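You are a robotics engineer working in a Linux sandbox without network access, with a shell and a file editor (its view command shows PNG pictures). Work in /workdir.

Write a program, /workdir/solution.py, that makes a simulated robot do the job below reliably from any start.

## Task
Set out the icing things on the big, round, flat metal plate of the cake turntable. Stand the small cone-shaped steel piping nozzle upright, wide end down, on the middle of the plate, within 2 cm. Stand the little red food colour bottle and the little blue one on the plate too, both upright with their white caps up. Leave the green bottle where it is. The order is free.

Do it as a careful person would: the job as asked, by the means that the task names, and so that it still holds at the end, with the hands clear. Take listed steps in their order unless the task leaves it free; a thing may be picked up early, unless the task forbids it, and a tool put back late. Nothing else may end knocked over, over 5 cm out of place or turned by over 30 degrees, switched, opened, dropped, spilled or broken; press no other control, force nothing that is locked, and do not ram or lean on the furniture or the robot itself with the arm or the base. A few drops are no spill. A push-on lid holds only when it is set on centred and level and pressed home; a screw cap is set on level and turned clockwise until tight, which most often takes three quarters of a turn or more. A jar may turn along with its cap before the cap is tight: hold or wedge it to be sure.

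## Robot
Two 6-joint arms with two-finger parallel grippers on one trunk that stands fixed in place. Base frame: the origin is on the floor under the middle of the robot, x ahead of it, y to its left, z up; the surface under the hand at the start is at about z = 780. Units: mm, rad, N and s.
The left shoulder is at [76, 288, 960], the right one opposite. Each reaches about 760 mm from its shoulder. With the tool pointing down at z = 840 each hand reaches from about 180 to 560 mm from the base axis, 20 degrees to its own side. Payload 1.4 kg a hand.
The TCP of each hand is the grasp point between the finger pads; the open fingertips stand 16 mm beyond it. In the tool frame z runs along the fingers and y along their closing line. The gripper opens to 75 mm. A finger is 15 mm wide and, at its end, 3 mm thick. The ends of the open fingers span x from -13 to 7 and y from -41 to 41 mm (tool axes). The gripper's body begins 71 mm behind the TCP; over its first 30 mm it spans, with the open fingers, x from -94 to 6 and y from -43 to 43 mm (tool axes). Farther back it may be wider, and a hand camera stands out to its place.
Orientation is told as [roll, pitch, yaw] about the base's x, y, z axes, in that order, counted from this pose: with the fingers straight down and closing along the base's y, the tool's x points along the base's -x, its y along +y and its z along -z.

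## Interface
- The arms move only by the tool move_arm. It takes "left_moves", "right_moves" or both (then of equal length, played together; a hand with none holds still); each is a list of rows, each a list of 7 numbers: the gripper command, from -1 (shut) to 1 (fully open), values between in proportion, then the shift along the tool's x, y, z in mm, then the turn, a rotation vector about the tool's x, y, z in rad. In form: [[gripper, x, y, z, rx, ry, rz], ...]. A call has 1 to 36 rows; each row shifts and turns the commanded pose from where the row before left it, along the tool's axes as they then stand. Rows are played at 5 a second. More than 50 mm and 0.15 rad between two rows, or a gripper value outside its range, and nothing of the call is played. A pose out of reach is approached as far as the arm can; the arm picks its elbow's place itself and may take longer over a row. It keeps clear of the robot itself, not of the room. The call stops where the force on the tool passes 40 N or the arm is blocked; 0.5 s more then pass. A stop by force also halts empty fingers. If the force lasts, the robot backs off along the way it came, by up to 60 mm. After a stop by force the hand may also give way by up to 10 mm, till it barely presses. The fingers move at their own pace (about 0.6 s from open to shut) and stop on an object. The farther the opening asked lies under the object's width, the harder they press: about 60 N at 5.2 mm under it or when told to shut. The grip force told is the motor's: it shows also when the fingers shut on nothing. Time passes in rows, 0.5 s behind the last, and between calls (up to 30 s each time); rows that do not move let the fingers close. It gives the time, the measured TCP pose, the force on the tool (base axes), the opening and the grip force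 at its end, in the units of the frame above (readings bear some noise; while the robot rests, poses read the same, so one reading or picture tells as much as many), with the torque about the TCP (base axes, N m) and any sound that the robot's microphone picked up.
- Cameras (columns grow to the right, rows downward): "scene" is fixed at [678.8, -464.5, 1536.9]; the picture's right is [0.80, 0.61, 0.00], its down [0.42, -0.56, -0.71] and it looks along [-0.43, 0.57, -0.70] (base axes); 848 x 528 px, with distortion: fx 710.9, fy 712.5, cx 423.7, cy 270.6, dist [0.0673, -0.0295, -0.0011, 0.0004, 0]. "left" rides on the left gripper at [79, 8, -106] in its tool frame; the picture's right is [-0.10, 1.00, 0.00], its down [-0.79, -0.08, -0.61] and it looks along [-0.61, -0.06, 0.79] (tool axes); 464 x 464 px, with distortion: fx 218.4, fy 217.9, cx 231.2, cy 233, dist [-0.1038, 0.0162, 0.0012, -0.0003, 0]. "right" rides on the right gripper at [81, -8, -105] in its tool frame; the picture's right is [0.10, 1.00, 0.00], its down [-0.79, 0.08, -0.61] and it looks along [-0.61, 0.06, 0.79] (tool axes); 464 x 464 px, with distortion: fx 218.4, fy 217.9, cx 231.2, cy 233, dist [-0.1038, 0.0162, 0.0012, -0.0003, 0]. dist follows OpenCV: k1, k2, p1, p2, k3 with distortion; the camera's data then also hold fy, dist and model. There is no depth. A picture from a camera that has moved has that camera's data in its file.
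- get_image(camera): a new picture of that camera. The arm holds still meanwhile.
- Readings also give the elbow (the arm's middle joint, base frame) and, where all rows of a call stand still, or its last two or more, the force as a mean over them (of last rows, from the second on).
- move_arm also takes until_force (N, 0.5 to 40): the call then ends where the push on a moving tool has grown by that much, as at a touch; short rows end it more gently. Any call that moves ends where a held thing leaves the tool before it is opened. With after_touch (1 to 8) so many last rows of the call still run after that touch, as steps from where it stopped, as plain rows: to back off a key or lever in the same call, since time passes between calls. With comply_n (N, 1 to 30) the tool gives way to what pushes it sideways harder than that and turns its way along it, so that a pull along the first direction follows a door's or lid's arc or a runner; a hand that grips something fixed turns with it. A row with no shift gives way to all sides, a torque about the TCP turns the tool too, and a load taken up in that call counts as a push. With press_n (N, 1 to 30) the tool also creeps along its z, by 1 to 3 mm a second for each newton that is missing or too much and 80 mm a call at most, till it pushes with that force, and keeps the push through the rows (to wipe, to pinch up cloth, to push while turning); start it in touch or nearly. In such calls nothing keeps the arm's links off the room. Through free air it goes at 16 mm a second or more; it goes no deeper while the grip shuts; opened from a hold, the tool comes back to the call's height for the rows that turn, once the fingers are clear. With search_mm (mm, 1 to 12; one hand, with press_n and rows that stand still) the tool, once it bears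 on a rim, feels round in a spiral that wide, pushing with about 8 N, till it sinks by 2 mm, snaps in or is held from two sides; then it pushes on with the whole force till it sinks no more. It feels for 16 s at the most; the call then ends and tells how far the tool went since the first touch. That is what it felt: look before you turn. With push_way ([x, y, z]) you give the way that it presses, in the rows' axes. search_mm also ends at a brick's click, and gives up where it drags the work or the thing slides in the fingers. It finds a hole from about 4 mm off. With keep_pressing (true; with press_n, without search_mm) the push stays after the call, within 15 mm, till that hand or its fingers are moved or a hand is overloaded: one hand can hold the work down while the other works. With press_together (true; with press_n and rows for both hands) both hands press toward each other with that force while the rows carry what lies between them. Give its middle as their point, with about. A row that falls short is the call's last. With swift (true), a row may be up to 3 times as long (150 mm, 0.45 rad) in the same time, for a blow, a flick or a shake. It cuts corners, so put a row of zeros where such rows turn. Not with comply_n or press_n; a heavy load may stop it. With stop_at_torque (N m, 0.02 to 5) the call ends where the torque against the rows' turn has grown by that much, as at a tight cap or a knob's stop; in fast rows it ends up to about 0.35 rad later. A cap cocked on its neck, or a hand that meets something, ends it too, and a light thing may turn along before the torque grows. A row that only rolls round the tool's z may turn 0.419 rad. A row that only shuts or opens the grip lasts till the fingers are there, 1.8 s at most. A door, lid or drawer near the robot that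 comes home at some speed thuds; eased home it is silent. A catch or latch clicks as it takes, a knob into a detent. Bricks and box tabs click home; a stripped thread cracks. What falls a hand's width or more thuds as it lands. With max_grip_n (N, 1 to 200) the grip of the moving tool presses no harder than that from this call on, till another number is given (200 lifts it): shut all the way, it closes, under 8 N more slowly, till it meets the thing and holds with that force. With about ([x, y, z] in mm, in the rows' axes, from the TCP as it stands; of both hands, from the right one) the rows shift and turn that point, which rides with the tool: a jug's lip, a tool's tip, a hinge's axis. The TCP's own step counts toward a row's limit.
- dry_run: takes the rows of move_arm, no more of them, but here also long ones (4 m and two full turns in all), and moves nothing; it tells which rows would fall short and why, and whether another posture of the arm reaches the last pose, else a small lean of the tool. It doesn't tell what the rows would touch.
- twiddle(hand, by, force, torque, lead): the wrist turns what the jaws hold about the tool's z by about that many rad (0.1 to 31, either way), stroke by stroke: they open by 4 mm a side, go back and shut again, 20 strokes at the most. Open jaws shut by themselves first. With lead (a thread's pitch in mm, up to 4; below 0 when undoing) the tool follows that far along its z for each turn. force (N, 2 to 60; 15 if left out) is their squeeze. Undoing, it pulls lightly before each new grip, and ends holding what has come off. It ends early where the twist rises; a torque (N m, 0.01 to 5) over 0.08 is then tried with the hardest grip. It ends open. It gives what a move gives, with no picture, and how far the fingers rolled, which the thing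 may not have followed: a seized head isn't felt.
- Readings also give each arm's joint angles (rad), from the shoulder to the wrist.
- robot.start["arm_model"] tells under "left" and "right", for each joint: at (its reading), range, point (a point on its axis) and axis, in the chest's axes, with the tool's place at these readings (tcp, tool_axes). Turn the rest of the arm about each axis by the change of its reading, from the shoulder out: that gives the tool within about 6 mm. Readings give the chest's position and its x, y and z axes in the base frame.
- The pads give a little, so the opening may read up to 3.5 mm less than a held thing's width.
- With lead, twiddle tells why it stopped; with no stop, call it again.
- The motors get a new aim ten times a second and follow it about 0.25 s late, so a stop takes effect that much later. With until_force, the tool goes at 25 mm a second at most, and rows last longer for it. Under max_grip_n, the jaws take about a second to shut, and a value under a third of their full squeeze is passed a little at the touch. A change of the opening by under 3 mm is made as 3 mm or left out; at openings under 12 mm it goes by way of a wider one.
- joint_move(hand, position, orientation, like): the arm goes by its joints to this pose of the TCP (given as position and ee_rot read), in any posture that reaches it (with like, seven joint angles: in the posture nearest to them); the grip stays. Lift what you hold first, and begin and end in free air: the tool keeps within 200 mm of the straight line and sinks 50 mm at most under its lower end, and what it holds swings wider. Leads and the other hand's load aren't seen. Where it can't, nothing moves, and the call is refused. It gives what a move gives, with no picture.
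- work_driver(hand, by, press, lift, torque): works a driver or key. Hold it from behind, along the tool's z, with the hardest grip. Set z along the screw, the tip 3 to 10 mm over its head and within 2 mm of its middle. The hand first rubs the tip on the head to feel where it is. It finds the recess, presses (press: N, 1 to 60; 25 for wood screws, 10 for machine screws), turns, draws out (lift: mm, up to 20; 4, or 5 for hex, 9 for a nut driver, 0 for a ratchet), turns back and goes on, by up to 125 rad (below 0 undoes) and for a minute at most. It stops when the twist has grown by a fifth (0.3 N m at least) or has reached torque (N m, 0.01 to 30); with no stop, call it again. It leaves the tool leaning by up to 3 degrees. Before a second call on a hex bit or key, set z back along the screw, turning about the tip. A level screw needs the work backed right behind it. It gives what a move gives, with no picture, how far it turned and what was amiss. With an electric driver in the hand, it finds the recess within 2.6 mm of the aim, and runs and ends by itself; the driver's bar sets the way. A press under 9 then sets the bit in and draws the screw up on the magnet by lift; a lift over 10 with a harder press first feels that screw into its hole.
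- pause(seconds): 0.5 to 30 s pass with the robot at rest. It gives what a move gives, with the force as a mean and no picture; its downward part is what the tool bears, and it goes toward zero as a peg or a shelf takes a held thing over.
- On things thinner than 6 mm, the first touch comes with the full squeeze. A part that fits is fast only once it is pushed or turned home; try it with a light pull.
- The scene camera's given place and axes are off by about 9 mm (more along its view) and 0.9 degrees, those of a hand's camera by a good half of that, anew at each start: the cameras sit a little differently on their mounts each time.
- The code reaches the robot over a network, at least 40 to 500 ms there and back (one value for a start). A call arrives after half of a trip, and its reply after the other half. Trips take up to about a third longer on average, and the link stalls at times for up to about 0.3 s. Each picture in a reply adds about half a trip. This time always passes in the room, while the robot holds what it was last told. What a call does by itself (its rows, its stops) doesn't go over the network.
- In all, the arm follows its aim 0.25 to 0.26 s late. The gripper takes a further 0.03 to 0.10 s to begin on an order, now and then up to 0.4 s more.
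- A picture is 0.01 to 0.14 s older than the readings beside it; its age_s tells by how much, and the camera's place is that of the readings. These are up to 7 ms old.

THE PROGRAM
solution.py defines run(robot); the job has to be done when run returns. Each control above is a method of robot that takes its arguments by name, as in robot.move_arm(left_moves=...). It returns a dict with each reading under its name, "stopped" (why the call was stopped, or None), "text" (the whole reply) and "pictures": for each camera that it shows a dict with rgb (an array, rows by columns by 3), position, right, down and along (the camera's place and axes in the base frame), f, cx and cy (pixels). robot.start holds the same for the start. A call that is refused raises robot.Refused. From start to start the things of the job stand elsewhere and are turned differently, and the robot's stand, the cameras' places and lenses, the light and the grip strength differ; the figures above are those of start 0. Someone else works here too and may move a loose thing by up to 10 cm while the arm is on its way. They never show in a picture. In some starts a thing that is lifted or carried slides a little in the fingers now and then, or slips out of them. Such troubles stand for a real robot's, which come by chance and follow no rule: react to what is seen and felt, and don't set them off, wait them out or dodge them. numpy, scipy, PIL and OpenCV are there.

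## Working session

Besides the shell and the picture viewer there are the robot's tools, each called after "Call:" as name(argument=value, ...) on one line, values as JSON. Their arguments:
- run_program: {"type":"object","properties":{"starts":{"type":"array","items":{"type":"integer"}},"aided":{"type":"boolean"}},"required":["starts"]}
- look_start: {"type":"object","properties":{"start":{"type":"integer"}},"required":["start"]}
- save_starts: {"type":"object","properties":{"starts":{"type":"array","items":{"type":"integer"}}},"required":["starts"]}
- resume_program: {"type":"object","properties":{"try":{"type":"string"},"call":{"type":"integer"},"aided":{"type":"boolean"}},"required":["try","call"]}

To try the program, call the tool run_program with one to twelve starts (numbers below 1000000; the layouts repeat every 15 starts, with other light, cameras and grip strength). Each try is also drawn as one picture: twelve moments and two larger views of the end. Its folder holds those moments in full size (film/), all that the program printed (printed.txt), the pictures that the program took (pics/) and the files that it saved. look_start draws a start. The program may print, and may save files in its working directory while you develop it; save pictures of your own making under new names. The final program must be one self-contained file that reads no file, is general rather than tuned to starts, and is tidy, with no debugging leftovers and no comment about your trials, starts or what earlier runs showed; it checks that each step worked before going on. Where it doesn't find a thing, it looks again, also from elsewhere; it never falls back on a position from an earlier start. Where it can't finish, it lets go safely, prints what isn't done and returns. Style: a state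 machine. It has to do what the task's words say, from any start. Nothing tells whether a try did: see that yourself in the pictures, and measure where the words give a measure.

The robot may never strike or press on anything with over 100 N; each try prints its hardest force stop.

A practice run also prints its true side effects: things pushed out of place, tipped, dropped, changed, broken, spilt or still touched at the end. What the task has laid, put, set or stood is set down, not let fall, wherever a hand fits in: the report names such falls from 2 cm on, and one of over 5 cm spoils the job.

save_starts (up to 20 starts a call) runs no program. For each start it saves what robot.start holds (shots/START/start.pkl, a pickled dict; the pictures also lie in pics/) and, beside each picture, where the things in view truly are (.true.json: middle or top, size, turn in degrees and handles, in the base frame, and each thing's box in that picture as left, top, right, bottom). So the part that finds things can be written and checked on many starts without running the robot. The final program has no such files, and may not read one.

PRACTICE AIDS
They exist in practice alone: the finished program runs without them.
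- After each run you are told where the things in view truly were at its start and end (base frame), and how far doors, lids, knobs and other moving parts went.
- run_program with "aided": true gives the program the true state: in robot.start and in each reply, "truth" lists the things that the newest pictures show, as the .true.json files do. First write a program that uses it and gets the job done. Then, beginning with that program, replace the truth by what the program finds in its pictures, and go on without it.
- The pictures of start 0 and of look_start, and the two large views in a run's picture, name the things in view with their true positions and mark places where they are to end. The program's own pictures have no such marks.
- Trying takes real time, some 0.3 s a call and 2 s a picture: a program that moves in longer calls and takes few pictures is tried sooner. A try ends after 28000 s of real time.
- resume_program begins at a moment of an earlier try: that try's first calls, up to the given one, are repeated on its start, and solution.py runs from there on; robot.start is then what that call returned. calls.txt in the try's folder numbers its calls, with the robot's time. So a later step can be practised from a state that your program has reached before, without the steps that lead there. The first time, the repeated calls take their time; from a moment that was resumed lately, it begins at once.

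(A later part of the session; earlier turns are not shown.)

```bash
cd /workdir; cat src/p2.py
```

```text
# ---------------------------------------------------------------- pictures

def camera_pose(picture):
    axes = np.stack([picture["right"], picture["down"], picture["along"]], axis=1)
    return Pose(picture["position"], Rotation.from_matrix(axes).as_matrix())


def colour_distance(a, b):
    """Between logarithms of colours. Brightness counts little, since shadows change it."""
    brightness = np.mean(a - b, axis=-1, keepdims=True)
    return length(a - b - 0.7 * brightness)


class View:
    """A picture with its lens, its edge directions and its colours."""

    def __init__(self, name, picture, reading):
        self.name, self.read_camera = name, camera_pose(picture)
        self.hand, self.reading = name if name in SIDES else None, reading
        if self.hand:
            self.q, self.gap = read_joints(reading, name), reading[name + "_finger_gap"]
            self.from_read_tool = tool_pose(name, self.q).inverse() @ self.read_camera
        self.focal = np.array([picture["f"], picture.get("fy", picture["f"])])
        self.centre = np.array([picture["cx"], picture["cy"]])
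        self.dist = np.array(picture.get("dist", np.zeros(5)), float)

        self.rgb = cv2.GaussianBlur(np.asarray(picture["rgb"], np.float32), (0, 0), 0.7)
        self.size = np.array(self.rgb.shape[1::-1])
        self.free = np.ones(self.rgb.shape[:2], np.uint8)   # 0 where the hand hides the view
        self.light = np.log(self.rgb.mean(axis=2) + 10)

        self.log = log = np.log(self.rgb + 20)
        du, dv = cv2.Sobel(log, cv2.CV_32F, 1, 0) / 8, cv2.Sobel(log, cv2.CV_32F, 0, 1) / 8
        uu, vv, uv = (cv2.GaussianBlur(dot(a, b), (0, 0), 0.7)
                      for a, b in ((du, du), (dv, dv), (du, dv)))
        energy = uu + vv + 0.025 ** 2
        self.edge_cos, self.edge_sin = (uu - vv) / energy, 2 * uv / energy

        red, green, blue = np.moveaxis(np.log(self.rgb + 8), 2, 0)
        warm, cool = red - green, blue - green
        self.colours = {"red": (warm > 0.75) & (red > 3.9),
                        "blue": (warm < 0) & (cool > -0.25) & (cool - warm > 0.1),
                        "green": (warm < 0) & (cool < -0.4)}

    def project(self, points):
        """Pixels of points that are given in the camera's axes."""
        flat = np.clip(points[..., :2] / np.maximum(points[..., 2:], 1e-3), -2, 2)
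        x, y = flat[..., 0], flat[..., 1]
        k1, k2, p1, p2, k3 = self.dist
        r2 = x * x + y * y
        scale = 1 + r2 * (k1 + r2 * (k2 + r2 * k3))
        bent = np.stack([x * scale + 2 * p1 * x * y + p2 * (r2 + 2 * x * x),
                         y * scale + 2 * p2 * x * y + p1 * (r2 + 2 * y * y)], axis=-1)
        return bent * self.focal + self.centre

    def rays(self, pixels):
        """Directions of pixels in the camera's axes."""
        flat = ((np.asarray(pixels, float) - self.centre) / self.focal).reshape(-1, 1, 2)
        flat = cv2.undistortPoints(flat, np.eye(3), self.dist).reshape(-1, 2)
        return np.c_[flat, np.ones(len(flat))]

    def sample(self, image, pixels):
        index = np.clip(np.rint(pixels), 0, self.size - 1).astype(int)
        return image[index[..., 1], index[..., 0]]

    def shows(self, pixels):
        inside = np.all((pixels > 2) & (pixels < self.size - 3), axis=-1)
        return inside & (self.sample(self.free, pixels) > 0)

    def mask_balls(self, camera, centres, radii, margin):
        centres = camera.inverse()(centres)
        for centre, pixel, radius in zip(centres, self.project(centres), radii):
            if centre[2] > 0.4 * length(centre):
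                size = (radius + margin) * self.focal[0] / centre[2]
                cv2.circle(self.free, (int(pixel[0]), int(pixel[1])), int(size), 0, -1)

    def agreement(self, pixels, normals):
        """From 1 where the picture has an edge with this normal to -1 where one crosses it."""
        nu, nv = normals[..., 0], normals[..., 1]
        return (self.sample(self.edge_cos, pixels) * (nu * nu - nv * nv)
                + self.sample(self.edge_sin, pixels) * 2 * nu * nv)

    def contrast(self, outline):
        """From 0 to 1, how clearly what lies in an outline stands out from a plain ground."""
        if len(outline.pixels) < 8:
            return 0
        middle = outline.pixels.mean(axis=0)
        spokes = outline.pixels - middle
        outward = outline.normals * np.sign(dot(spokes, outline.normals))[:, None]
        around = outline.pixels + outward * (2.5 + 0.15 * length(spokes).mean())
        around = self.sample(self.log, around[self.shows(around)])
        within = self.sample(self.log, middle + np.r_[0.4 * spokes, 0.75 * spokes])
        if len(around) < 8:
            return 0
        ground = np.median(around, axis=0)
        within, around = (np.minimum(colour_distance(colours, ground) / 0.2, 1).mean()
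                          for colours in (within, around))
        return within - around

    def nearest_edges(self, pixels, normals, reach):
        """The best edge along each normal, and how far to trust it."""
        steps = np.arange(-reach - 1, reach + 1.1, 0.5)
        line = (pixels[:, None] + steps[:, None] * normals[:, None]).astype(np.float32)
        shades = cv2.remap(self.rgb, line[..., 0], line[..., 1], cv2.INTER_LINEAR,
                           borderMode=cv2.BORDER_REPLICATE)
        slope = length(shades[:, 2:] - shades[:, :-2])
        before, at, after, steps = slope[:, :-2], slope[:, 1:-1], slope[:, 2:], steps[2:-2]
        merit = (((at >= before) & (at >= after)) * np.sqrt(np.minimum(at, 30))
                 * np.exp(-0.5 * (steps / reach) ** 2))
        best = merit.argmax(axis=1)
        before, at, after, merit = (a[np.arange(len(best)), best]
                                    for a in (before, at, after, merit))
        offset = steps[best] + 0.25 * np.clip(
            (before - after) / (before - 2 * at + after - 1e-6), -1, 1)
        return pixels + offset[:, None] * normals, np.minimum(at / 8, 1) * (merit > 0)


def silhouette(profile, eye, count):
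    """Points and tangents round a convex round part, as seen from the eye, in its own axes."""
    points = np.concatenate([radius * ring(48) + height * UP for radius, height in profile])
    along = points.mean(axis=0) - eye
    across = np.linalg.svd(along[None])[2][1:]
    flat = (points - eye) @ across.T / np.maximum((points - eye) @ along / length(along), 1)[:, None]
    hull = cv2.convexHull(np.float32(1000 * flat), returnPoints=False)[:, 0]
    hull = np.append(hull, hull[0])
    way = np.r_[0, np.cumsum(length(np.diff(flat[hull], axis=0)))]

    def at(shares):
        return np.stack([np.interp(shares % 1 * way[-1], way, axis) for axis in points[hull].T], 1)

    shares = np.arange(count) / count
    return at(shares), at(shares + 0.005) - at(shares - 0.005)


def thing_outline(shape, eye):
    if len(shape.profiles) == 1:
        return silhouette(shape.profiles[0], eye, 36)
    body, cap = shape.profiles
    (low, low_way), (high, high_way) = silhouette(body, eye, 34), silhouette(cap, eye, 16)
    neck = cap[0][1]
    keep = np.r_[low[:, 2] < neck - 2, high[:, 2] > neck + 2]
    return np.r_[low, high][keep], np.r_[low_way, high_way][keep]


def turntable_outline(eye):
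    """The plate's two rims and the near side of the foot, from the axis at z = 0."""
    out = ring(72)
    tangents = np.cross(UP, out)
    near = out @ eye > PLATE_RADIUS + 20
    circles = [(PLATE_RADIUS, PLATE_Z, near | (eye[2] > PLATE_Z + 15)),
               (PLATE_RADIUS, PLATE_UNDERSIDE_Z, near & (np.arange(72) % 2 == 0)),
               (FOOT_RADIUS, TABLE_Z, near & (np.arange(72) % 2 == 0))]
    return (np.concatenate([radius * out[keep] + z * UP for radius, z, keep in circles]),
            np.concatenate([tangents[keep] for _, _, keep in circles]))


def fingers_outline(gap):
    points, tangents = [], []
    for side in (1, -1):
        corners = on_finger(FINGER_OUTLINE, side, gap)
        for start, end in zip(corners, corners[1:]):
            count = math.ceil(length(end - start) / 6)
            points += [start + (k + 0.5) / count * (end - start) for k in range(count)]
            tangents += [end - start] * count
    return np.array(points), np.array(tangents)


def hand_parts(gap):
    """Corners of convex parts that cover the hand, in tool axes."""
    sections = [grid((edge, 6), (0, thickness), (z,)) for z, edge, thickness in FINGER_SECTIONS]
    return ([on_finger(np.r_[lower, upper], side, gap)
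             for lower, upper in zip(sections, sections[1:]) for side in (1, -1)]
            + [grid((-94, 7), (-46, 46), (-101, -57)), grid((-74, -14), (-30, 30), (-150, -100))])


# ---------------------------------------------------------------- what is where

TURNTABLE, FINGERS = "turntable", "fingers"
JOINT_SLOTS = {"left": slice(0, 6), "right": slice(6, 12)}
CAMERA_SLOTS = {"left": slice(12, 18), "right": slice(18, 24), "scene": slice(24, 30)}
PLATE_SLOT = slice(30, 32)
JOINT_ERRORS = (0.012, 0.018, 0.016, 0.035, 0.025, 0.045)
JOINT_DRIFT = (0.004, 0.004, 0.004, 0.006, 0.006, 0.006)
HAND_CAMERA_ERRORS = (3, 3, 7, 0.006, 0.006, 0.006)
SCENE_CAMERA_ERRORS = (6, 6, 13, 0.011, 0.011, 0.011)
TRACK_SCORE, FIND_SCORE = 0.4, 0.45
FARTHEST_MOVE = 130
SEEING_RANGE = 450      # of a hand's camera, for the nozzle
WORK_AREA = (np.array([200.0, -520.0]), np.array([900.0, 520.0]))
SEARCH_HEIGHT = 12
SEARCH_OFFSETS = grid(np.arange(-330, 331, 30), np.arange(-420, 421, 30),
                      np.array([TABLE_Z - PLATE_Z, 0]) + SEARCH_HEIGHT)


@dataclass
class Fit:
    """An outline laid on a picture, and the filter's state if it is accepted."""
    score: float
    x: np.ndarray
    P: np.ndarray


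@dataclass
class Outline:
    """The points of an item's outline that a view shows, in the item's own axes."""
    points: np.ndarray
    pixels: np.ndarray
    normals: np.ndarray
    share: float        # of the whole outline


class World:
    """Keeps track of the things, and of the errors of the joints and the cameras."""

    def __init__(self, start):
        self.nozzle = Thing("piping nozzle", NOZZLE, None, slice(32, 35))
        self.red = Thing("red bottle", BOTTLE, "red", slice(35, 38))
        self.blue = Thing("blue bottle", BOTTLE, "blue", slice(38, 41))
        self.green = Thing("green bottle", BOTTLE, "green", slice(41, 44))
        self.things = [self.red, self.blue, self.green, self.nozzle]
        self.plate_known = False
        self.x = np.zeros(44)
        self.P = np.diag(np.square(np.r_[JOINT_ERRORS * 2, HAND_CAMERA_ERRORS * 2,
                                         SCENE_CAMERA_ERRORS, np.ones(14)]))
        self.mounts = {hand: read_pose(start, hand).inverse() @ camera_pose(start["pictures"][hand])
                       for hand in SIDES}
        self.last_q = {hand: read_joints(start, hand) for hand in SIDES}
        self.finger_fits = dict.fromkeys(SIDES, 0)
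        self.unseen = np.ones(len(SEARCH_OFFSETS))  # how far each spot has escaped the cameras
        self.shunned = []                           # tool poses at which something went wrong
        self.phantoms = []                          # spots of finds that a second look disproved

    # ---- poses

    @property
    def plate(self):
        """The middle of the plate's top."""
        return np.r_[self.x[PLATE_SLOT], PLATE_Z]

    def joint_errors(self, hand):
        return self.x[JOINT_SLOTS[hand]]

    def joints(self, hand, reading):
        """The true joint angles at a reading."""
        return read_joints(reading, hand) + self.joint_errors(hand)

    def pose_of(self, thing, x=None):
        """The pose of a thing's base; in tool axes while it is held."""
        a, b, angle = (self.x if x is None else x)[thing.slot]
        if thing.posture == "held":
            return Pose((a, 0, b), rot_y(angle))
        if thing.posture == "lying":
            return thing.shape.lying_pose(np.array([a, b, thing.floor]), angle)
        return Pose((a, b, thing.floor))

    def middle_of(self, thing):
        return self.pose_of(thing)(thing.shape.height / 2 * UP)

    def balls_of(self, thing):
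        return thing.shape.balls_at(self.pose_of(thing))

    def resting(self):
        return [thing for thing in self.things if thing.posture in ("standing", "lying")]

    def camera(self, view, x):
        """Where the camera of a view truly was, and its tool, if it rides on one."""
        error = x[CAMERA_SLOTS[view.name]]
        error = Pose(error[:3], rot_x(error[3]) @ rot_y(error[4]) @ rot_z(error[5]))
        if not view.hand:
            return view.read_camera @ error, None
        seat = tool_pose(view.hand, view.q + x[JOINT_SLOTS[view.hand]]) @ view.from_read_tool
        return seat @ error, seat @ self.mounts[view.hand].inverse()

    def _frames(self, view, item, x):
        """The poses of an item and of the camera that sees it."""
        camera, tool = self.camera(view, x)
        if item is FINGERS:
            return tool, camera
        if item is TURNTABLE:
            return Pose(np.r_[x[PLATE_SLOT], 0]), camera
        pose = self.pose_of(item, x)
        return (tool @ pose if item.posture == "held" else pose), camera

    def _pixels(self, view, item, points, x):
        pose, camera = self._frames(view, item, x)
        return view.project((camera.inverse() @ pose)(points))

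    # ---- the filter

    def _with(self, slot, values, spread):
        """The filter's state with the numbers of one slot set afresh."""
        x, P = self.x.copy(), self.P.copy()
        x[slot], P[slot, :], P[:, slot] = values, 0, 0
        P[slot, slot] = np.diag(np.square(spread))
        return x, P

    def put(self, thing, pose, floor):
        """Note that a thing was stood down at this pose."""
        thing.posture, thing.floor, thing.hand = "standing", floor, None
        thing.sightings, thing.last_place, thing.dropped = 1, pose.p, False
        self.x, self.P = self._with(thing.slot, (pose.p[0], pose.p[1], 0), (4, 4, 1))

    def hold(self, thing, hand, tool):
        """Note that the hand has shut on a thing, with its tool at this pose."""
        held = tool.inverse() @ self.pose_of(thing)
        thing.posture, thing.hand = "held", hand
        angle = math.atan2(held.R[0, 2], held.R[2, 2])
        self.x, self.P = self._with(thing.slot, (held.p[0], held.p[2], angle), (1, 1, 0.02))

    def feel(self, thing, gap):
        """The fingers have closed further: a held thing has slid to where it is this wide."""
        pose = self.pose_of(thing)
        slide = thing.shape.height_at(gap) - pose.inverse()(TIP_CORNERS)[:, 2].min()
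        self.P = self._loosened(thing)
        self.x[thing.slot][:2] = pose.backed_off(max(slide, 0)).p[::2]

    def lose(self, thing, last_place):
        """Note that it isn't known where a thing is."""
        thing.posture, thing.hand, thing.sightings, thing.last_place = None, None, 0, last_place
        self.unseen[:] = 1

    def doubt(self, thing):
        """A picture has failed to show a thing; the second time, it counts as lost."""
< truncated lines 324-423 >
... iterated update of the filter."""
        x = self._search(view, item, prior, P)
        for reach in (4, 3, 2, 2):
            outline = self._outline(view, item, x)
            if len(outline.points) < 10:
                return Fit(0, prior, P)
            edges, trust = view.nearest_edges(outline.pixels, outline.normals, reach)
            misses = dot(edges - outline.pixels, outline.normals)
            H = np.einsum("nc,nci->ni", outline.normals, self._slopes(view, item, outline.points, x))
            weights = trust / (1 + (2.5 * misses / reach) ** 2) / (0.5 ** 2 * max(1, len(H) / 20))
            gain = P @ H.T @ np.linalg.inv(H @ P @ H.T + np.diag(1 / (weights + 1e-6)))
            x = prior + gain @ (misses + H @ (x - prior))
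        after = P - gain @ H @ P
        return Fit(self._score(view, item, x), x, (after + after.T) / 2)

    def _score(self, view, item, x):
        """How well the picture bears out that the item is where the state has it, up to 1."""
        outline = self._outline(view, item, x)
        if len(outline.points) < 10:
            return 0
        score = view.agreement(outline.pixels, outline.normals).mean()
        if item is FINGERS or item is TURNTABLE:
            return score
        return score * self._likeness(view, item, x)

    def _likeness(self, view, thing, x):
        """Whether a bottle has its colour, though not on its cap, and the nozzle has none."""
        pose, camera = self._frames(view, thing, x)
        facing = heading(azimuth(pose.inverse()(camera.p)))

        def share(masks, heights, radius):
            points = np.array(heights)[:, None] * UP + radius * facing
            pixels = self._pixels(view, thing, points, x)
            if thing.posture != "held":
                pixels = pixels[view.shows(pixels) & ~self.hidden(thing, pose(points), camera.p)]
            return max(view.sample(mask, pixels).mean() for mask in masks) if len(pixels) else 0

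        if thing.colour:
            mask = [view.colours[thing.colour]]
            return (min(1, 1.6 * share(mask, (4, 8, 33, 36, 39, 42), 10))
                    * (1 - share(mask, (60, 64, 68), 0)))
        return 1 - share(view.colours.values(), (6, 12, 18, 24), 0)

    def _distinctness(self, view, thing, x):
        """The nozzle has no colour to tell it by: standing, its open tip must be dark,
        and lying, it must stand out from the ground."""
        if thing.colour:
            return 1
        if thing.posture == "lying":
            return np.clip(0.3 + 1.4 * view.contrast(self._outline(view, thing, x)), 0, 1)
        tip = 0.9 * ring(8) + (NOZZLE.height - 0.5) * UP
        wall = np.array([24, 28, 32])[:, None] * UP
        tip, wall = (view.sample(view.light, self._pixels(view, thing, points, x))
                     for points in (tip, wall))
        return min(1, 0.4 + np.median(wall) - tip.min())

    # ---- taking in a picture

    def update(self, view):
        """Take in a picture, and tell which things it showed."""
        if view.hand:
            self._update_hand(view)
        self._mask_arms(view)
        seen = set()
        for thing in self.things:
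            if thing.posture == "held":
                if thing.hand == view.hand and self._track_held(view, thing):
                    seen.add(thing)
                self._mask_held(view, thing)
        self._update_plate(view)
        if not self.plate_known:
            return seen
        seen |= {thing for thing in self.resting() if self._track(view, thing)}
        for thing in self.things:
            if thing not in seen and thing.posture != "held":
                missed = self._should_show(view, thing)
                if self._find(view, thing, anywhere=missed or not thing.sightings):
                    seen.add(thing)
                elif missed:
                    self.doubt(thing)
        for thing in seen:
            thing.sightings += 1
            if thing.sightings > 1 and thing.posture != "held":
                thing.last_place = self.pose_of(thing).p
        self._update_unseen(view)
        return seen

    def _update_unseen(self, view):
        camera, spots = self.camera(view, self.x)[0], self.plate + SEARCH_OFFSETS
        ahead = camera.inverse()(spots)
        self.unseen[(ahead[:, 2] > 0.7 * length(ahead)) & (length(ahead) < SEEING_RANGE - 50)
                    & view.shows(view.project(ahead)) & ~self.hidden(None, spots, camera.p)] *= 0.15

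    def _update_hand(self, view):
        """The joints' errors change with the posture; the fingers tell how the camera sits."""
        hand, slot = view.hand, JOINT_SLOTS[view.hand]
        travel = min(length(view.q - self.last_q[hand]), 1.5)
        self.P[slot, slot] += np.diag(np.square(JOINT_DRIFT)) * (0.1 + travel)
        self.last_q[hand] = view.q
        if self.finger_fits[hand] < 3 and view.gap > 70:
            fit = self._fit(view, FINGERS, self.x, self.P)
            if fit.score > 0.5:
                self._accept(fit)
                self.finger_fits[hand] += 1

    def _mask_arms(self, view):
        camera, _ = self.camera(view, self.x)
        for hand in SIDES:
            gap = view.reading[hand + "_finger_gap"]
            if hand == view.hand:
                for part in hand_parts(gap):
                    corners = np.int32(np.rint(self._pixels(view, FINGERS, part, self.x)))
                    cv2.fillConvexPoly(view.free, cv2.convexHull(corners), 0)
                continue
            view.mask_balls(camera, *arm_balls(hand, self.joints(hand, view.reading), gap), margin=8)
        view.free = cv2.erode(view.free, np.ones((5, 5), np.uint8))

    def _mask_held(self, view, thing):
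        tool = tool_pose(thing.hand, self.joints(thing.hand, view.reading))
        view.mask_balls(self.camera(view, self.x)[0], *thing.shape.balls_at(tool @ self.pose_of(thing)), margin=4)

    def _update_plate(self, view):
        fit = self._fit(view, TURNTABLE, self.x, self.P) if self.plate_known else self._find_plate(view)
        if fit.score > 0.5:
            self._accept(fit)
            self.plate_known = True

    def _take(self, fit, least):
        if fit.score > least:
            self._accept(fit)
        return fit.score > least

    def _track(self, view, thing):
        """Look for a thing where it is thought to be."""
        if self._outline(view, thing, self.x).share < 0.4:
            return False
        fit = self._fit(view, thing, self.x, self.P)
        if thing.posture == "lying" and thing.sightings < 2:
            fit.score *= self._distinctness(view, thing, fit.x)
        return self._take(fit, TRACK_SCORE)

    def _track_held(self, view, thing):
        """Look for a held thing where it sat, and then ever further from there."""
        best = self._fit(view, thing, self.x, self.P)
        for looseness in (1, 2.5):
            if looseness == 1 or best.score < 0.5:
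                slid = self._fit(view, thing, self.x, self._loosened(thing, looseness))
                best = slid if slid.score > best.score + 0.12 else best
        return self._take(best, TRACK_SCORE)

    def _loosened(self, thing, looseness=1):
        """The filter's spread if a held thing has slid, or has swung round the pads."""
        pose = self.pose_of(thing)
        along, arm = pose.R[:, 2], pose.p - PAD
        ways = np.array([(6 * along[0], 6 * along[2], 0), (1.5 * along[2], -1.5 * along[0], 0),
                         (0.15 * arm[2], -0.15 * arm[0], 0.15)])
        P = self.P.copy()
        P[thing.slot, thing.slot] += looseness ** 2 * ways.T @ ways
        return P

    def _should_show(self, view, thing):
        """Whether a picture must have shown a thing, if it is where it is thought to be."""
        if thing.posture is None or not view.hand:
            return False
        pose, camera = self._frames(view, thing, self.x)
        return length(pose.p - camera.p) < 380 and self._outline(view, thing, self.x).share > 0.75

    def _find(self, view, thing, anywhere):
        """Look for a thing all over a picture, or as far as someone may have moved it."""
        before, place = (thing.posture, thing.floor), self.x[thing.slot][:2]
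        postures = ("standing", "lying") if thing.may_lie and anywhere else ("standing",)
        best, least = None, FIND_SCORE if anywhere else FIND_SCORE + 0.15
        for thing.posture, thing.floor in itertools.product(postures, (TABLE_Z, PLATE_Z)):
            finder = self._find_lying if thing.posture == "lying" else self._find_standing
            for fit in finder(view, thing):
                moved = length(fit.x[thing.slot][:2] - place)
                score = (fit.score * self._distinctness(view, thing, fit.x)
                         - self._surprise(thing, fit.x))
                if (score > least and (anywhere or 15 < moved < FARTHEST_MOVE)
                        and self._is_credible(view, thing, fit.x)):
                    best, least = (thing.posture, thing.floor, fit), score
        thing.posture, thing.floor = best[:2] if best else before
        if best:
            thing.sightings = 0
            self._accept(best[2])
        return bool(best)

    def _surprise(self, thing, x):
        """What is taken off the score of a find for being in an unlikely place."""
        middle = self.pose_of(thing, x)(thing.shape.height / 2 * UP)
        way = 0 if thing.colour else length((middle - self.expected_place(thing))[:2])
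        return (max(0, way - 150) / 1200
                + 0.12 * sum(length(middle - phantom) < 25 for phantom in self.phantoms))

    def _is_credible(self, view, thing, x):
        """Whether enough of a thing shows, and it doesn't lie within something else."""
        centres, radii = thing.shape.balls_at(self.pose_of(thing, x))
        for other in self.resting():
            if other is not thing and other.sightings > 1:
                if np.min(cdist(self.balls_of(other)[0], centres) - radii) < 5:
                    return False
        least = 0.88 if thing.posture == "lying" and not thing.colour else 0.5
        return (self.may_rest_at(centres.mean(axis=0), thing.floor)
                and self._outline(view, thing, x).share > least)

    def _find_plate(self, view):
        camera, _ = self.camera(view, self.x)
        spots = grid(*(np.arange(low + 100, high - 100, 4) for low, high in zip(*WORK_AREA)), (PLATE_Z,))
        rim = spots[:, None] + PLATE_RADIUS * ring(40)
        pixels = view.project(camera.inverse()(rim))
        way = np.roll(pixels, 1, axis=1) - np.roll(pixels, -1, axis=1)
        normals = way[..., ::-1] * (1, -1) / (length(way)[..., None] + 1e-9)
        scores = (view.agreement(pixels, normals) * view.shows(pixels)).mean(axis=1)
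        fits = []
        for _ in range(3):
            spot = spots[scores.argmax()]
            scores[length(spots - spot) < 40] = -1
            fit = self._fit(view, TURNTABLE, *self._with(PLATE_SLOT, spot[:2], (20, 20)))
            if self._outline(view, TURNTABLE, fit.x).share > 0.4:
                fits.append(fit)
        return max(fits, key=lambda fit: fit.score, default=Fit(0, self.x, self.P))

    def _blobs(self, view, thing):
        """Pixels that may show a thing, the likeliest first: a bottle's colour,
        the dark hole of the standing nozzle, the steel of the lying one."""
        if thing.colour:
            mask = cv2.morphologyEx(np.uint8(view.colours[thing.colour]) * view.free,
                                    cv2.MORPH_CLOSE, np.ones((3, 3), np.uint8))
            _, _, stats, middles = cv2.connectedComponentsWithStats(mask)
            areas = stats[1:, cv2.CC_STAT_AREA]
            return middles[1:][np.argsort(-areas)][:np.sum(areas > 15)]
        if thing.posture == "standing":
            kernel = cv2.getStructuringElement(cv2.MORPH_ELLIPSE, (11, 11))
            odd, blur = cv2.morphologyEx(view.light, cv2.MORPH_BLACKHAT, kernel), 1
        else:
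            ground = np.log(cv2.medianBlur(np.uint8(view.rgb), 45) + np.float32(20))
            odd, blur = np.minimum(colour_distance(view.log, ground), 0.5), 3
        odd = cv2.GaussianBlur(odd, (0, 0), blur) * view.free
        peaks = (odd == cv2.dilate(odd, np.ones((4 * blur + 3,) * 2))) & (odd > 0.15)
        rows, columns = np.nonzero(peaks)
        return np.c_[columns, rows][np.argsort(-odd[rows, columns])]

    def may_rest_at(self, spot, floor):
        radius = length(spot[:2] - self.x[PLATE_SLOT])
        if floor == PLATE_Z:
            return radius < PLATE_RADIUS
        return (FOOT_RADIUS < radius < 480 and np.all(spot[:2] > WORK_AREA[0])
                and np.all(spot[:2] < WORK_AREA[1]))

    def _spots(self, view, thing, height):
        """Where the blobs lie if they are this high over the floor, and how far off that is."""
        camera, blobs = self.camera(view, self.x)[0], self._blobs(view, thing)
        if not len(blobs) or camera.p[2] < thing.floor + height:
            return []
        rays = view.rays(blobs) @ camera.R.T
        rays = rays[rays[:, 2] < -0.05]
        spots = camera.p + rays * (thing.floor + height - camera.p[2]) / rays[:, 2:]
        return [(spot[:2], length(spot - camera.p))
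                for spot in spots if self.may_rest_at(spot, thing.floor)]

    def _find_standing(self, view, thing):
        height, spread = (28, 10) if thing.colour else (thing.shape.height, 3)
        for spot, distance in self._spots(view, thing, height)[:25]:
            spreads = np.array([spread, spread, 1]) * max(1, distance / 900)
            yield self._fit(view, thing, *self._with(thing.slot, (*spot, 0), spreads))

    def _find_lying(self, view, thing):
        """Try all azimuths on a grid round each blob, and fit the best of these."""
        farthest, most = (1500, 3) if thing.colour else (SEEING_RANGE, 30)
        spots = [spot for spot, distance in self._spots(view, thing, 12) if distance < farthest]
        shifts = grid(*[np.arange(-21, 22, 2.5)] * 2)
        guesses, x = [], self.x.copy()
        for spot, angle in itertools.product(spots[:most], np.arange(24) * np.pi / 12):
            x[thing.slot] = (*(spot - 20 * heading(angle)[:2]), angle)
            outline = self._outline(view, thing, x)
            if outline.share > (0.4 if thing.colour else 0.7):
                slopes = self._slopes(view, thing, outline.points, x, [thing.slot])
                pixels = outline.pixels + np.einsum(
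                    "nci,si->snc", slopes[..., thing.slot][..., :2], shifts)
                scores = (view.agreement(pixels, outline.normals) * view.shows(pixels)).mean(axis=1)
                x[thing.slot][:2] += shifts[scores.argmax()]
                looks = self._likeness(view, thing, x) * self._distinctness(view, thing, x)
                guesses.append((scores.max() * looks, *x[thing.slot]))
        for _, *guess in sorted(guesses, reverse=True)[:6]:
            yield self._fit(view, thing, *self._with(thing.slot, guess, (3, 3, 0.12)))
```

```bash
cd /workdir; sed -n 318,428p src/p2.py
```

```text
        """Note that it isn't known where a thing is."""
        thing.posture, thing.hand, thing.sightings, thing.last_place = None, None, 0, last_place
        self.unseen[:] = 1

    def doubt(self, thing):
        """A picture has failed to show a thing; the second time, it counts as lost."""
        if thing.sightings:
            thing.sightings = 0
        elif thing.posture and length(self.pose_of(thing).p - self.expected_place(thing)) < 20:
            self.lose(thing, thing.last_place)
        elif thing.posture:
            self.phantoms.append(self.middle_of(thing))
            thing.posture = None

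    def expected_place(self, thing):
        """Where a thing was last known to be, or else on the robot's side of the turntable."""
        return self.plate - (60, 0, 0) if thing.last_place is None else thing.last_place

    def likeliest_spot(self, thing):
        """Where a lost thing is best looked for next. Each call tells of another spot."""
        spots, near = self.plate + SEARCH_OFFSETS, self.expected_place(thing)
        chances = (self.unseen * np.exp(-length((spots - near)[:, :2]) / 100)
                   * [self.may_rest_at(spot, spot[2] - SEARCH_HEIGHT) for spot in spots])
        best = np.argmax(chances * (np.exp(-cdist(spots, spots) / 50) @ chances))
        self.unseen[length(spots - spots[best]) < 50] *= 0.3
        return spots[best]

    def _accept(self, fit):
        self.x, self.P = fit.x, fit.P

    def hidden(self, item, points, eye):
        """Which points the turntable or another thing hides from the eye."""
        sight = eye - points
        hidden = np.zeros(len(points), bool)
        if self.plate_known:
            for radius, low, high in TURNTABLE_DISCS[:1 if item is TURNTABLE else None]:
                shares = (np.linspace(low, high, 5)[:, None] - points[:, 2]) / (sight[:, 2] + 1e-9)
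                over = length((points + shares[..., None] * sight)[..., :2] - self.x[PLATE_SLOT])
                hidden |= np.any((shares > 0.02) & (shares < 1) & (over < radius + 2), axis=0)
        for other in self.resting():
            if other is not item:
                centres, radii = self.balls_of(other)
                offsets = centres[:, None] - points
                share = dot(offsets, sight) / dot(sight, sight)
                missed = length(offsets - share[..., None] * sight)
                hidden |= np.any((share > 0) & (share < 1) & (missed < radii[:, None]), axis=0)
        return hidden

    def _outline(self, view, item, x):
        pose, camera = self._frames(view, item, x)
        eye = pose.inverse()(camera.p)
        if item is FINGERS:
            points, tangents = fingers_outline(view.gap)
        elif item is TURNTABLE:
            points, tangents = turntable_outline(eye)
        else:
            points, tangents = thing_outline(item.shape, eye)
        into_camera = camera.inverse() @ pose
        pixels = view.project(into_camera(points))
        way = view.project(into_camera(points + 0.01 * tangents)) - pixels
        normals = way[:, ::-1] * (1, -1) / (length(way)[:, None] + 1e-12)
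        keep = np.ones(len(points), bool)
        if item is not FINGERS:
            keep = view.shows(pixels) & (into_camera(points)[:, 2] > 40)
            if item is TURNTABLE or item.posture != "held":
                keep &= ~self.hidden(item, pose(points), camera.p)
            else:
                x, y, _ = self.pose_of(item, x)(points).T
                keep |= (x > 4) | (np.abs(y) < view.gap / 2 - 1)
        return Outline(points[keep], pixels[keep], normals[keep], keep.mean() if len(keep) else 0)

    def _slopes(self, view, item, points, x, slots=None):
        """How the pixels of the points move with each number of the filter."""
        if not slots:
            slots = [CAMERA_SLOTS[view.name]] + ([JOINT_SLOTS[view.hand]] if view.hand else [])
            if item is not FINGERS:
                slots.append(PLATE_SLOT if item is TURNTABLE else item.slot)
        pixels = self._pixels(view, item, points, x)
        slopes = np.zeros((len(points), 2, len(x)))
        for index in np.r_[tuple(slots)]:
            nudged = x.copy()
            nudged[index] += 1e-4
            slopes[..., index] = (self._pixels(view, item, points, nudged) - pixels) / 1e-4
        return slopes

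    def _search(self, view, item, x, P):
        """The state, among the likely ones, that lays the item's outline best on edges."""
        outline = self._outline(view, item, x)
        if len(outline.points) < 8:
            return x
        slopes = self._slopes(view, item, outline.points, x)
        root = np.linalg.cholesky(P + 1e-12 * np.eye(len(x)))
        across = np.einsum("nc,nci->ni", outline.normals, slopes) @ root
        _, sizes, modes = np.linalg.svd(across, full_matrices=False)
        sizes = sizes[:4] / math.sqrt(len(across))
        counts = np.minimum(np.round(3 * sizes / 0.9), (16, 16, 5, 2)).astype(int)
        sigmas = grid(*(np.linspace(-3, 3, 2 * n + 1) * (n > 0) for n in counts))
        sigmas = sigmas[length(sigmas) < 3.6]
        changes = sigmas @ (root @ modes[:4].T).T
        pixels = outline.pixels + (changes @ slopes.reshape(-1, len(x)).T).reshape(len(changes), -1, 2)
        scores = (view.agreement(pixels, outline.normals)
                  * (item is FINGERS or view.shows(pixels))).mean(axis=1)
        return x + changes[np.argmax(scores - 0.005 * dot(sigmas, sigmas))]

    def _fit(self, view, item, prior, P):
        """Lay the item's outline on the picture: an iterated update of the filter."""
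        x = self._search(view, item, prior, P)
        for reach in (4, 3, 2, 2):
            outline = self._outline(view, item, x)
            if len(outline.points) < 10:
                return Fit(0, prior, P)
```

```bash
cd /workdir; cat src/p3.py
```

```text
# ---------------------------------------------------------------- clearance

BEAM_LOW, BEAM_HIGH = np.array([-200.0, -430.0, 700.0]), np.array([170.0, 430.0, 862.0])
WANTED_SLACK = np.array([0.1, 0.1, 0.25, 0.1, 0.1, 0.1])
OVER_THINGS_Z = TABLE_Z + BOTTLE.height
# The grips themselves keep the fingertips off the floor, so these count as standing higher.
TIP_ALLOWANCE = 12.0 * np.r_[np.zeros(9 + len(BODY_RADII)), np.tile(FINGER_SKIN[:, 2] > -10, 2)]


def parked(hand):
    """The joint angles at which an arm waits, out of the other's way and facing the work."""
    side = SIDES[hand]
    return joint_angles(hand, Pose((280, 400 * side, 1010), tool_axes(-0.6 * side, 0.35)))


def robot_balls(hand):
    """Groups of balls that cover this arm's own base, and the other arm as it is parked."""
    other = OTHER_HAND[hand]
    centres, radii = arm_balls(other, parked(other), FULL_GAP)
    bases = [arm_base(side) - depth * UP for side in SIDES for depth in (0, 30, 60, 90)]
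    return [(bases, np.full(8, 66.0)),
            (np.r_[np.linspace(arm_base(other), centres[0], 5), centres[:9]], np.full(14, 52.0)),
            (tool_pose(other, parked(other))([(-20, 0, -70)]), [130.0])]


def box_distance(*beyond):
    """Signed distance to a box, from how far points lie beyond its faces along each axis."""
    beyond = np.stack(beyond, axis=-1)
    return length(np.maximum(beyond, 0)) + np.minimum(beyond.max(axis=-1), 0)


def between(hand, a, b, shift, turn):
    """Joint angles on the straight way from a to b, with the tool's steps about this small."""
    poses = [tool_pose(hand, q) for q in np.linspace(a, b, 5)]
    count = 4 * max(max(length(p.p - n.p) / shift, length(p.turn_to(n)) / turn)
                    for p, n in zip(poses, poses[1:]))
    return list(np.linspace(a, b, max(1, math.ceil(count)) + 1)[1:])


class Room:
    """What an arm has to keep clear of: table, turntable, robot and resting things."""

    def __init__(self, world, hand, without=None, extra=()):
        self.hand, self.plate, self.errors = hand, world.plate, world.joint_errors(hand)
        self.shunned = world.shunned
        things = [world.balls_of(thing) for thing in world.resting() if thing is not without]
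        balls = [*robot_balls(hand), *things, *extra]
        self.centres, self.radii = (np.concatenate(part) for part in zip(*balls))
        self.groups = np.cumsum([0] + [len(radii) for _, radii in balls[:-1]])

    def clearances(self, centres, radii, table=TABLE_Z, allowance=0):
        """How far these balls keep from the table, the plate, its foot, and each other obstacle."""
        out, z = length(centres[:, :2] - self.plate[:2]), centres[:, 2] + allowance
        discs = [box_distance(out - radius, np.maximum(low - z, z - high))
                 for radius, low, high in TURNTABLE_DISCS]
        beam = box_distance(*np.maximum(BEAM_LOW - centres, centres - BEAM_HIGH).T)
        fixed = np.array([z - table, discs[0], np.min(discs[1:], axis=0), beam]) - radii
        apart = np.min(cdist(self.centres, centres) - radii, axis=1) - self.radii
        return np.r_[fixed.min(axis=1), np.minimum.reduceat(apart, self.groups)]

    def arm_clearances(self, q, gap, load=None, table=TABLE_Z):
        """The same for the arm, with a load of balls in tool axes."""
        centres, radii = arm_balls(self.hand, q, gap)
        if load:
            centres = np.r_[centres, tool_pose(self.hand, q)(load[0])]
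            radii = np.r_[radii, load[1]]
        return self.clearances(centres, radii, table)

    def slack(self, q):
        """How far each joint is from the end of its range; the elbow's ends at full stretch."""
        return np.minimum(q - self.errors - JOINT_LOW, JOINT_HIGH - q + self.errors)

    def reach(self, pose, slack):
        """The joint angles for a tool pose, or None where they would leave less slack."""
        q = joint_angles(self.hand, pose)
        return None if q is None or self.slack(q).min() < slack else q

    def cost(self, pose, gap, least=4):
        """How awkward and how tight it is to have the tool at this pose."""
        q = self.reach(pose, 0.05 if least else 0.01)
        if q is None:
            return math.inf
        clearances = self.clearances(*arm_balls(self.hand, q, gap), allowance=TIP_ALLOWANCE)
        if clearances.min() < least:
            return math.inf
        tightness = np.exp(-clearances / 7)
        return (3 * tightness[0] + 10 * tightness[1:].sum()
                + 3 * np.exp(-self.slack(q) / WANTED_SLACK).sum()
                + 0.15 * q[5] ** 2 + 0.5 * (q[4] - math.pi / 2) ** 2
                + 6 * sum(pose.distance(shunned) < 20 for shunned in self.shunned))

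    def way_in_cost(self, pose, opening):
        """Of coming up to a pose with open fingers, or of leaving it."""
        worst = 0
        for way in (0, STAND_OFF / 2, STAND_OFF):
            if worst < math.inf:
                worst = max(worst, self.cost(pose.backed_off(way), opening))
        return worst

    def moved(self, q, shift):
        """Joint angles with the tool shifted; it leans outward where the arm is at its end."""
        pose, swing = tool_pose(self.hand, q), rot_z(-SIDES[self.hand] * q[0])
        for lean in np.arange(0, 0.8, 0.04):
            moved = self.reach(Pose(pose.p + shift, swing @ rot_y(-lean) @ swing.T @ pose.R), 0.02)
            if moved is not None:
                return moved
        return None

    def ladder(self, q, gap, load):
        """Joint angles that lead up step by step, and round the plate's rim if it is in the way."""
        rungs, clearances = [q], self.arm_clearances(q, gap, load)
        while len(rungs) < 18:
            out = heading(azimuth(tool_pose(self.hand, rungs[-1]).p - self.plate))
            shifts = 15 * UP, 8 * UP + 10 * out, 10 * out
            for margin, shift in itertools.product((14, 9, 5), shifts):
                rung = self.moved(rungs[-1], shift)
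                if rung is not None:
                    there = self.arm_clearances(rung, gap, load)
                    if np.all(there > np.minimum(margin, clearances - 0.5)):
                        break
            else:
                break
            rungs.append(rung)
            clearances = there
        return rungs

    def levelled(self, way):
        """The same way with the tool turned so that its load doesn't swing over, or None."""
        poses, levelled = [tool_pose(self.hand, q) for q in way], way[:1]
        ups = np.linspace(UP @ poses[0].R, UP @ poses[-1].R, len(way))
        for pose, up in zip(poses[1:], ups[1:]):
            turn = Rotation.align_vectors([UP], [pose.R @ up])[0].as_matrix()
            q = self.reach(Pose(pose.p, turn @ pose.R), 0.01)
            if q is None or length(q - levelled[-1]) > 0.4:
                return None
            levelled.append(q)
        return levelled

    def route(self, start, goal, gap, load=None):
        """Two lists of joint angles to go through: up and across above all things, then down."""
        def is_clear(q):
            return self.arm_clearances(q, gap, load, table=OVER_THINGS_Z).min() > margin

        up, down = self.ladder(start, gap, load), self.ladder(goal, gap, load)
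        step = 18 if load else 26
        for margin, detour in itertools.product((24, 12), ([], [parked(self.hand)])):
            ends = [[k for k, q in enumerate(rungs) if is_clear(q)][::2] for rungs in (up, down)]
            for i, j in sorted(itertools.product(*ends), key=sum):
                vias = [up[i], *detour, down[j]]
                plain = vias[:1] + [q for a, b in zip(vias, vias[1:])
                                    for q in between(self.hand, a, b, step, 0.09)]
                for across in (load and self.levelled(plain), plain):
                    if across and all(map(is_clear, across)):
                        return (up[:i] + across)[1:], down[:j][::-1]
        return None


# ---------------------------------------------------------------- planning

PITCHES = np.arange(-0.8, 1.21, 0.1)
LYING_PITCHES = (-0.6, -0.52, -0.44, -0.34, 0.55, 0.65, 0.73, 0.8)
YAWS = np.arange(60) * 2 * np.pi / 60
STAND_OFF = 45.0                        # from where the hand comes in along its fingers
OVER_PLACE = 20.0                       # from where a thing is lowered
OVER_FLOOR = 3.0                        # of the fingertips at a lying thing, before they touch down
BOTTLE_RING = 68.0
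SIGHT = np.array([-0.42, 0.0, 0.91])    # past the fingers, from the camera, in tool axes


@dataclass
class Grip:
    hand: str
    held: Pose          # of the thing's base, in tool axes
    width: float
    opening: float
    spin: float = 0.0   # of the hand round the thing's axis, when it takes it

    def tool_at(self, pose):
        """The tool's pose for taking a thing that has this pose."""
        return pose @ Pose((0, 0, 0), rot_z(self.spin)) @ self.held.inverse()


@dataclass
class Place:
    offset: np.ndarray  # from the middle of the plate's top
    yaw: float


@dataclass
class Pull:
    """Of a lying thing along its floor: first the shift, then the turn about its middle."""
    shift: np.ndarray
    turn: float

    def poses(self, start, middle):
        """The tool's poses on the way."""
        shifted = start.shifted(self.shift)
        pivot = Pose(middle + self.shift)
        turns = np.linspace(0, self.turn, 2 + int(abs(self.turn) / 0.15))[1:]
        return start.steps_to(shifted, 15, 1) + [
            pivot @ Pose((0, 0, 0), rot_z(turn)) @ pivot.inverse() @ shifted for turn in turns]


def lying_hold(shape, height, yaw, pitch):
    """A lying thing's pose in the axes of a tool that has come down on it at this height."""
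    axes = tool_axes(yaw, pitch)
    corners = TIP_CORNERS @ axes.T
    place = (height, 0, OVER_FLOOR) - np.r_[corners.mean(axis=0)[:2], corners[:, 2].min()]
    return Pose(place, axes).inverse() @ shape.lying_pose(np.zeros(3), 0)


class Planner:
    def __init__(self, world):
        self.world = world
        self.table_from = math.inf      # the least x at which the table is known to be

    def taking_pose(self, thing, grip):
        return grip.tool_at(self.world.pose_of(thing))

    def setting_pose(self, place, held):
        return Pose(self.world.plate + place.offset, rot_z(place.yaw)) @ held.inverse()

    def first_lift(self, thing):
        """How far a thing may be lifted straight up."""
        centres, radii = self.world.balls_of(thing)
        near_rim = length(centres[:, :2] - self.world.plate[:2]) < PLATE_RADIUS + radii + 6
        if thing.floor == PLATE_Z or not near_rim.any():
            return 14
        return min(14, (PLATE_UNDERSIDE_Z - np.max((centres[:, 2] + radii)[near_rim])) * 0.6)

    def note_table(self):
        """The table reaches at least as near as the foot and the things that stand on it."""
        standing = [self.world.pose_of(thing).p[0] for thing in self.world.resting()
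                    if thing.posture == "standing" and thing.sightings > 1]
        self.table_from = min(self.table_from, self.world.plate[0] - FOOT_RADIUS, *standing)

    def goals(self, thing):
        """Where a thing may end, from the middle of the plate's top."""
        return [np.zeros(3)] if thing is self.world.nozzle else BOTTLE_RING * ring(12)

    def stopovers(self, thing):
        """Where else a thing may be stood to be taken anew: near the rim, or on the table."""
        plate, spots = self.world.plate, 210 * ring(12) + (TABLE_Z - PLATE_Z) * UP
        spots = np.r_[96 * ring(12), spots[(spots[:, 0] > self.table_from - plate[0])
                                           & (spots[:, 0] < 50)]]
        if thing.posture != "standing":
            return spots
        return spots[length(plate + spots - self.world.pose_of(thing).p) > 40]

    def best_move(self, thing, offsets):
        """The cost, the grip and the place with which a thing is best brought to one of these."""
        best = math.inf, None, None
        takings = [self._best_taking(thing, *hold) for hold in self._holds(thing)]
        for taking, grip in sorted(takings, key=lambda option: option[0]):
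            if taking + 2 >= best[0]:
                break
            setting, place = self.best_place(thing, grip, offsets, best[0] - taking)
            if place and self._has_routes(thing, grip, place):
                best = taking + setting, grip, place
        return best

    def best_place(self, thing, grip, offsets, bound=math.inf):
        """The cost and the place, among these, where a thing in this grip is best stood down."""
        best, emptied = (bound, None), Room(self.world, grip.hand, without=thing)
        origin = self.world.expected_place(thing)
        for offset in offsets:
            stood = thing.shape.balls_at(Pose(self.world.plate + offset))
            apart = emptied.clearances(*stood)[3:].min()
            if apart < 25:
                continue
            dislike = 20 / apart + length(self.world.plate + offset - origin) / 250
            room = Room(self.world, grip.hand, without=thing, extra=[stood])
            for yaw in YAWS[::2]:
                pose = self.setting_pose(Place(offset, yaw), grip.held)
                if dislike + room.cost(pose, grip.opening) < best[0]:
                    cost = dislike + max(room.way_in_cost(pose, grip.opening),
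                                         emptied.cost(pose.shifted(OVER_PLACE * UP), grip.width))
                    if cost < best[0]:
                        best = cost, Place(offset, yaw)
        return best

    @staticmethod
    def _holds(thing):
        """The ways in which a thing may sit in a hand: how little each is liked, the grip,
        and the openings and spins that it may be taken with."""
        shape = thing.shape
        if thing.posture == "standing":
            for hand, (height, dislike, openings), pitch in itertools.product(
                    SIDES, shape.grips, PITCHES):
                axes = tool_axes(0, pitch)
                held = Pose(height * UP - axes @ PAD, axes).inverse()
                grip = Grip(hand, held, shape.width_at(height - PAD[2]), openings[0])
                yield dislike + (pitch - 0.35) ** 2, grip, openings, YAWS
            return
        openings = shape.grips[0][2]
        for hand, height, pitch in itertools.product(SIDES, shape.lying_grips, LYING_PITCHES):
            spin = math.pi * (pitch > 0)    # so that the fingers point at the base
            held = lying_hold(shape, height, spin, pitch) @ Pose((0, 0, 0), rot_z(spin))
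            yield 0, Grip(hand, held, shape.width_at(height - 5), openings[0], spin), openings, [spin]

    def _best_taking(self, thing, dislike, hold, openings, spins):
        """The cost and the grip with which a thing is best taken into this hold."""
        best, room = (math.inf, None), Room(self.world, hold.hand)
        for opening in openings:
            for spin in spins:
                grip = replace(hold, opening=opening, spin=spin)
                pose = self.taking_pose(thing, grip)
                if room.cost(pose, opening) < best[0]:
                    cost = room.way_in_cost(pose, opening) + 4 * self._unseen(thing, pose)
                    if cost < best[0]:
                        best = cost, grip
            if best[0] < 4:
                break
        return best[0] + dislike, best[1]

    def _unseen(self, thing, pose):
        """The share of a thing that is hidden from a hand that comes up to this pose."""
        camera = pose.backed_off(STAND_OFF / 2)(CAMERA_PLACE)
        return self.world.hidden(thing, self.world.balls_of(thing)[0], camera).mean()

    def _can_come_up(self, thing, grip):
        before = joint_angles(grip.hand, self.taking_pose(thing, grip).backed_off(STAND_OFF))
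        return Room(self.world, grip.hand).route(parked(grip.hand), before, grip.opening)

    def _has_routes(self, thing, grip, place):
        lifted, over = (joint_angles(grip.hand, pose) for pose in (
            self.taking_pose(thing, grip).shifted(self.first_lift(thing) * UP),
            self.setting_pose(place, grip.held).shifted(OVER_PLACE * UP)))
        return (lifted is not None and self._can_come_up(thing, grip)
                and Room(self.world, grip.hand, without=thing).route(
                    lifted, over, grip.width, thing.shape.balls_at(grip.held)))

    def best_pull(self, thing):
        """The grip and the pull that bring a lying thing to where it can be stood up."""
        middle, (centres, radii) = self.world.middle_of(thing), self.world.balls_of(thing)
        options = [(taking + pulling, grip, pull) for (taking, grip), (pulling, pull)
                   in itertools.product(self._straddles(thing)[:24], self._pulls(thing))]
        for _, grip, pull in sorted(options, key=lambda option: option[0]):
            room, start = Room(self.world, grip.hand, without=thing), self.taking_pose(thing, grip)
            load = start.inverse()(centres)
            least = np.minimum(room.clearances(centres, radii)[2:] - 1, 10)
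            poses = pull.poses(start, middle)
            if (room.way_in_cost(poses[-1], grip.opening) < 20
                    and all(room.cost(pose, 30) < math.inf
                            and np.all(room.clearances(pose(load), radii)[2:] > least)
                            for pose in poses)
                    and self._can_come_up(thing, grip)):
                return grip, pull
        return None, None

    def _straddles(self, thing):
        """Grips that get a lying thing between the fingers, also askew, the best first."""
        options = []
        for hand in SIDES:
            room = Room(self.world, hand)
            for share, yaw, pitch, opening in grid((0.2, 0.35, 0.5, 0.65, 0.85), YAWS[::2],
                                                   (-0.6, -0.45, -0.2, 0.1, 0.4, 0.6, 0.8),
                                                   (40, 56, 75)):
                held = lying_hold(thing.shape, share * thing.shape.height, yaw, pitch)
                grip = Grip(hand, held, 0, opening)
                pose = self.taking_pose(thing, grip)
                cost = room.way_in_cost(pose, opening)
                if cost < math.inf:
                    cost += 5 * abs(math.sin(yaw)) + 3 * abs(share - 0.4)
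                    options.append((cost + 2 * self._unseen(thing, pose), grip))
        return sorted(options, key=lambda option: option[0])

    def _pulls(self, thing):
        """Pulls into the open, with how well the thing can be stood up after each, the best first."""
        rooms = {hand: Room(self.world, hand, without=thing) for hand in SIDES}
        settings = [(self.best_place(thing, grip, self.stopovers(thing))[0], grip)
                    for _, grip, _, _ in self._holds(thing)]
        middle, options = self.world.middle_of(thing), []
        for shift in np.r_[[(0, 0, 0)], 45 * ring(8), 90 * ring(12), 140 * ring(16), 190 * ring(16)]:
            off_centre = length((middle + shift - self.world.plate)[:2])
            if (off_centre > 70 if thing.floor == PLATE_Z else off_centre < 175
                    or middle[0] + shift[0] < min(middle[0], self.table_from)):
                continue
            for turn in np.arange(-6, 7) * np.pi / 6:
                pull = Pull(shift, turn)
                pose = pull.poses(self.world.pose_of(thing), middle)[-1]
                cost = min((setting + rooms[grip.hand].way_in_cost(grip.tool_at(pose), grip.opening)
                            for setting, grip in settings if setting < 30), default=math.inf)
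                if length(shift) > 50 or cost < 30 and (turn or shift.any()):
                    options.append((min(cost, 30) + length(shift) / 60 + abs(turn), pull))
        return sorted(options, key=lambda option: option[0])

    def viewpoints(self, target, thing):
        """Hands and joint angles for a clear look at a thing at this point, the best first."""
        options = []
        for hand in SIDES:
            room = Room(self.world, hand)
            for yaw, pitch, distance in grid(YAWS[::4], (-0.2, 0.1, 0.4, 0.7), (230, 290, 370)):
                axes = tool_axes(yaw, pitch)
                pose = Pose(target - axes @ (CAMERA_PLACE + distance * SIGHT), axes)
                cost, offset = room.cost(pose, FULL_GAP, least=30), pose.p - self.world.plate
                if cost == math.inf or length(offset[:2]) > (380 if offset[0] < 30 else 130):
                    continue    # what stands behind the turntable isn't known
                q, around = joint_angles(hand, pose), target + 15 * ring(6)
                if room.arm_clearances(q, FULL_GAP, table=OVER_THINGS_Z).min() > 30:
                    hidden = self.world.hidden(thing, around, pose(CAMERA_PLACE)).mean()
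                    if hidden < 0.6:
                        cost += 10 * hidden + distance / 200 + (pitch - 0.3) ** 2
                        options.append((cost, hand, q))
        return sorted(options, key=lambda option: option[0])
```

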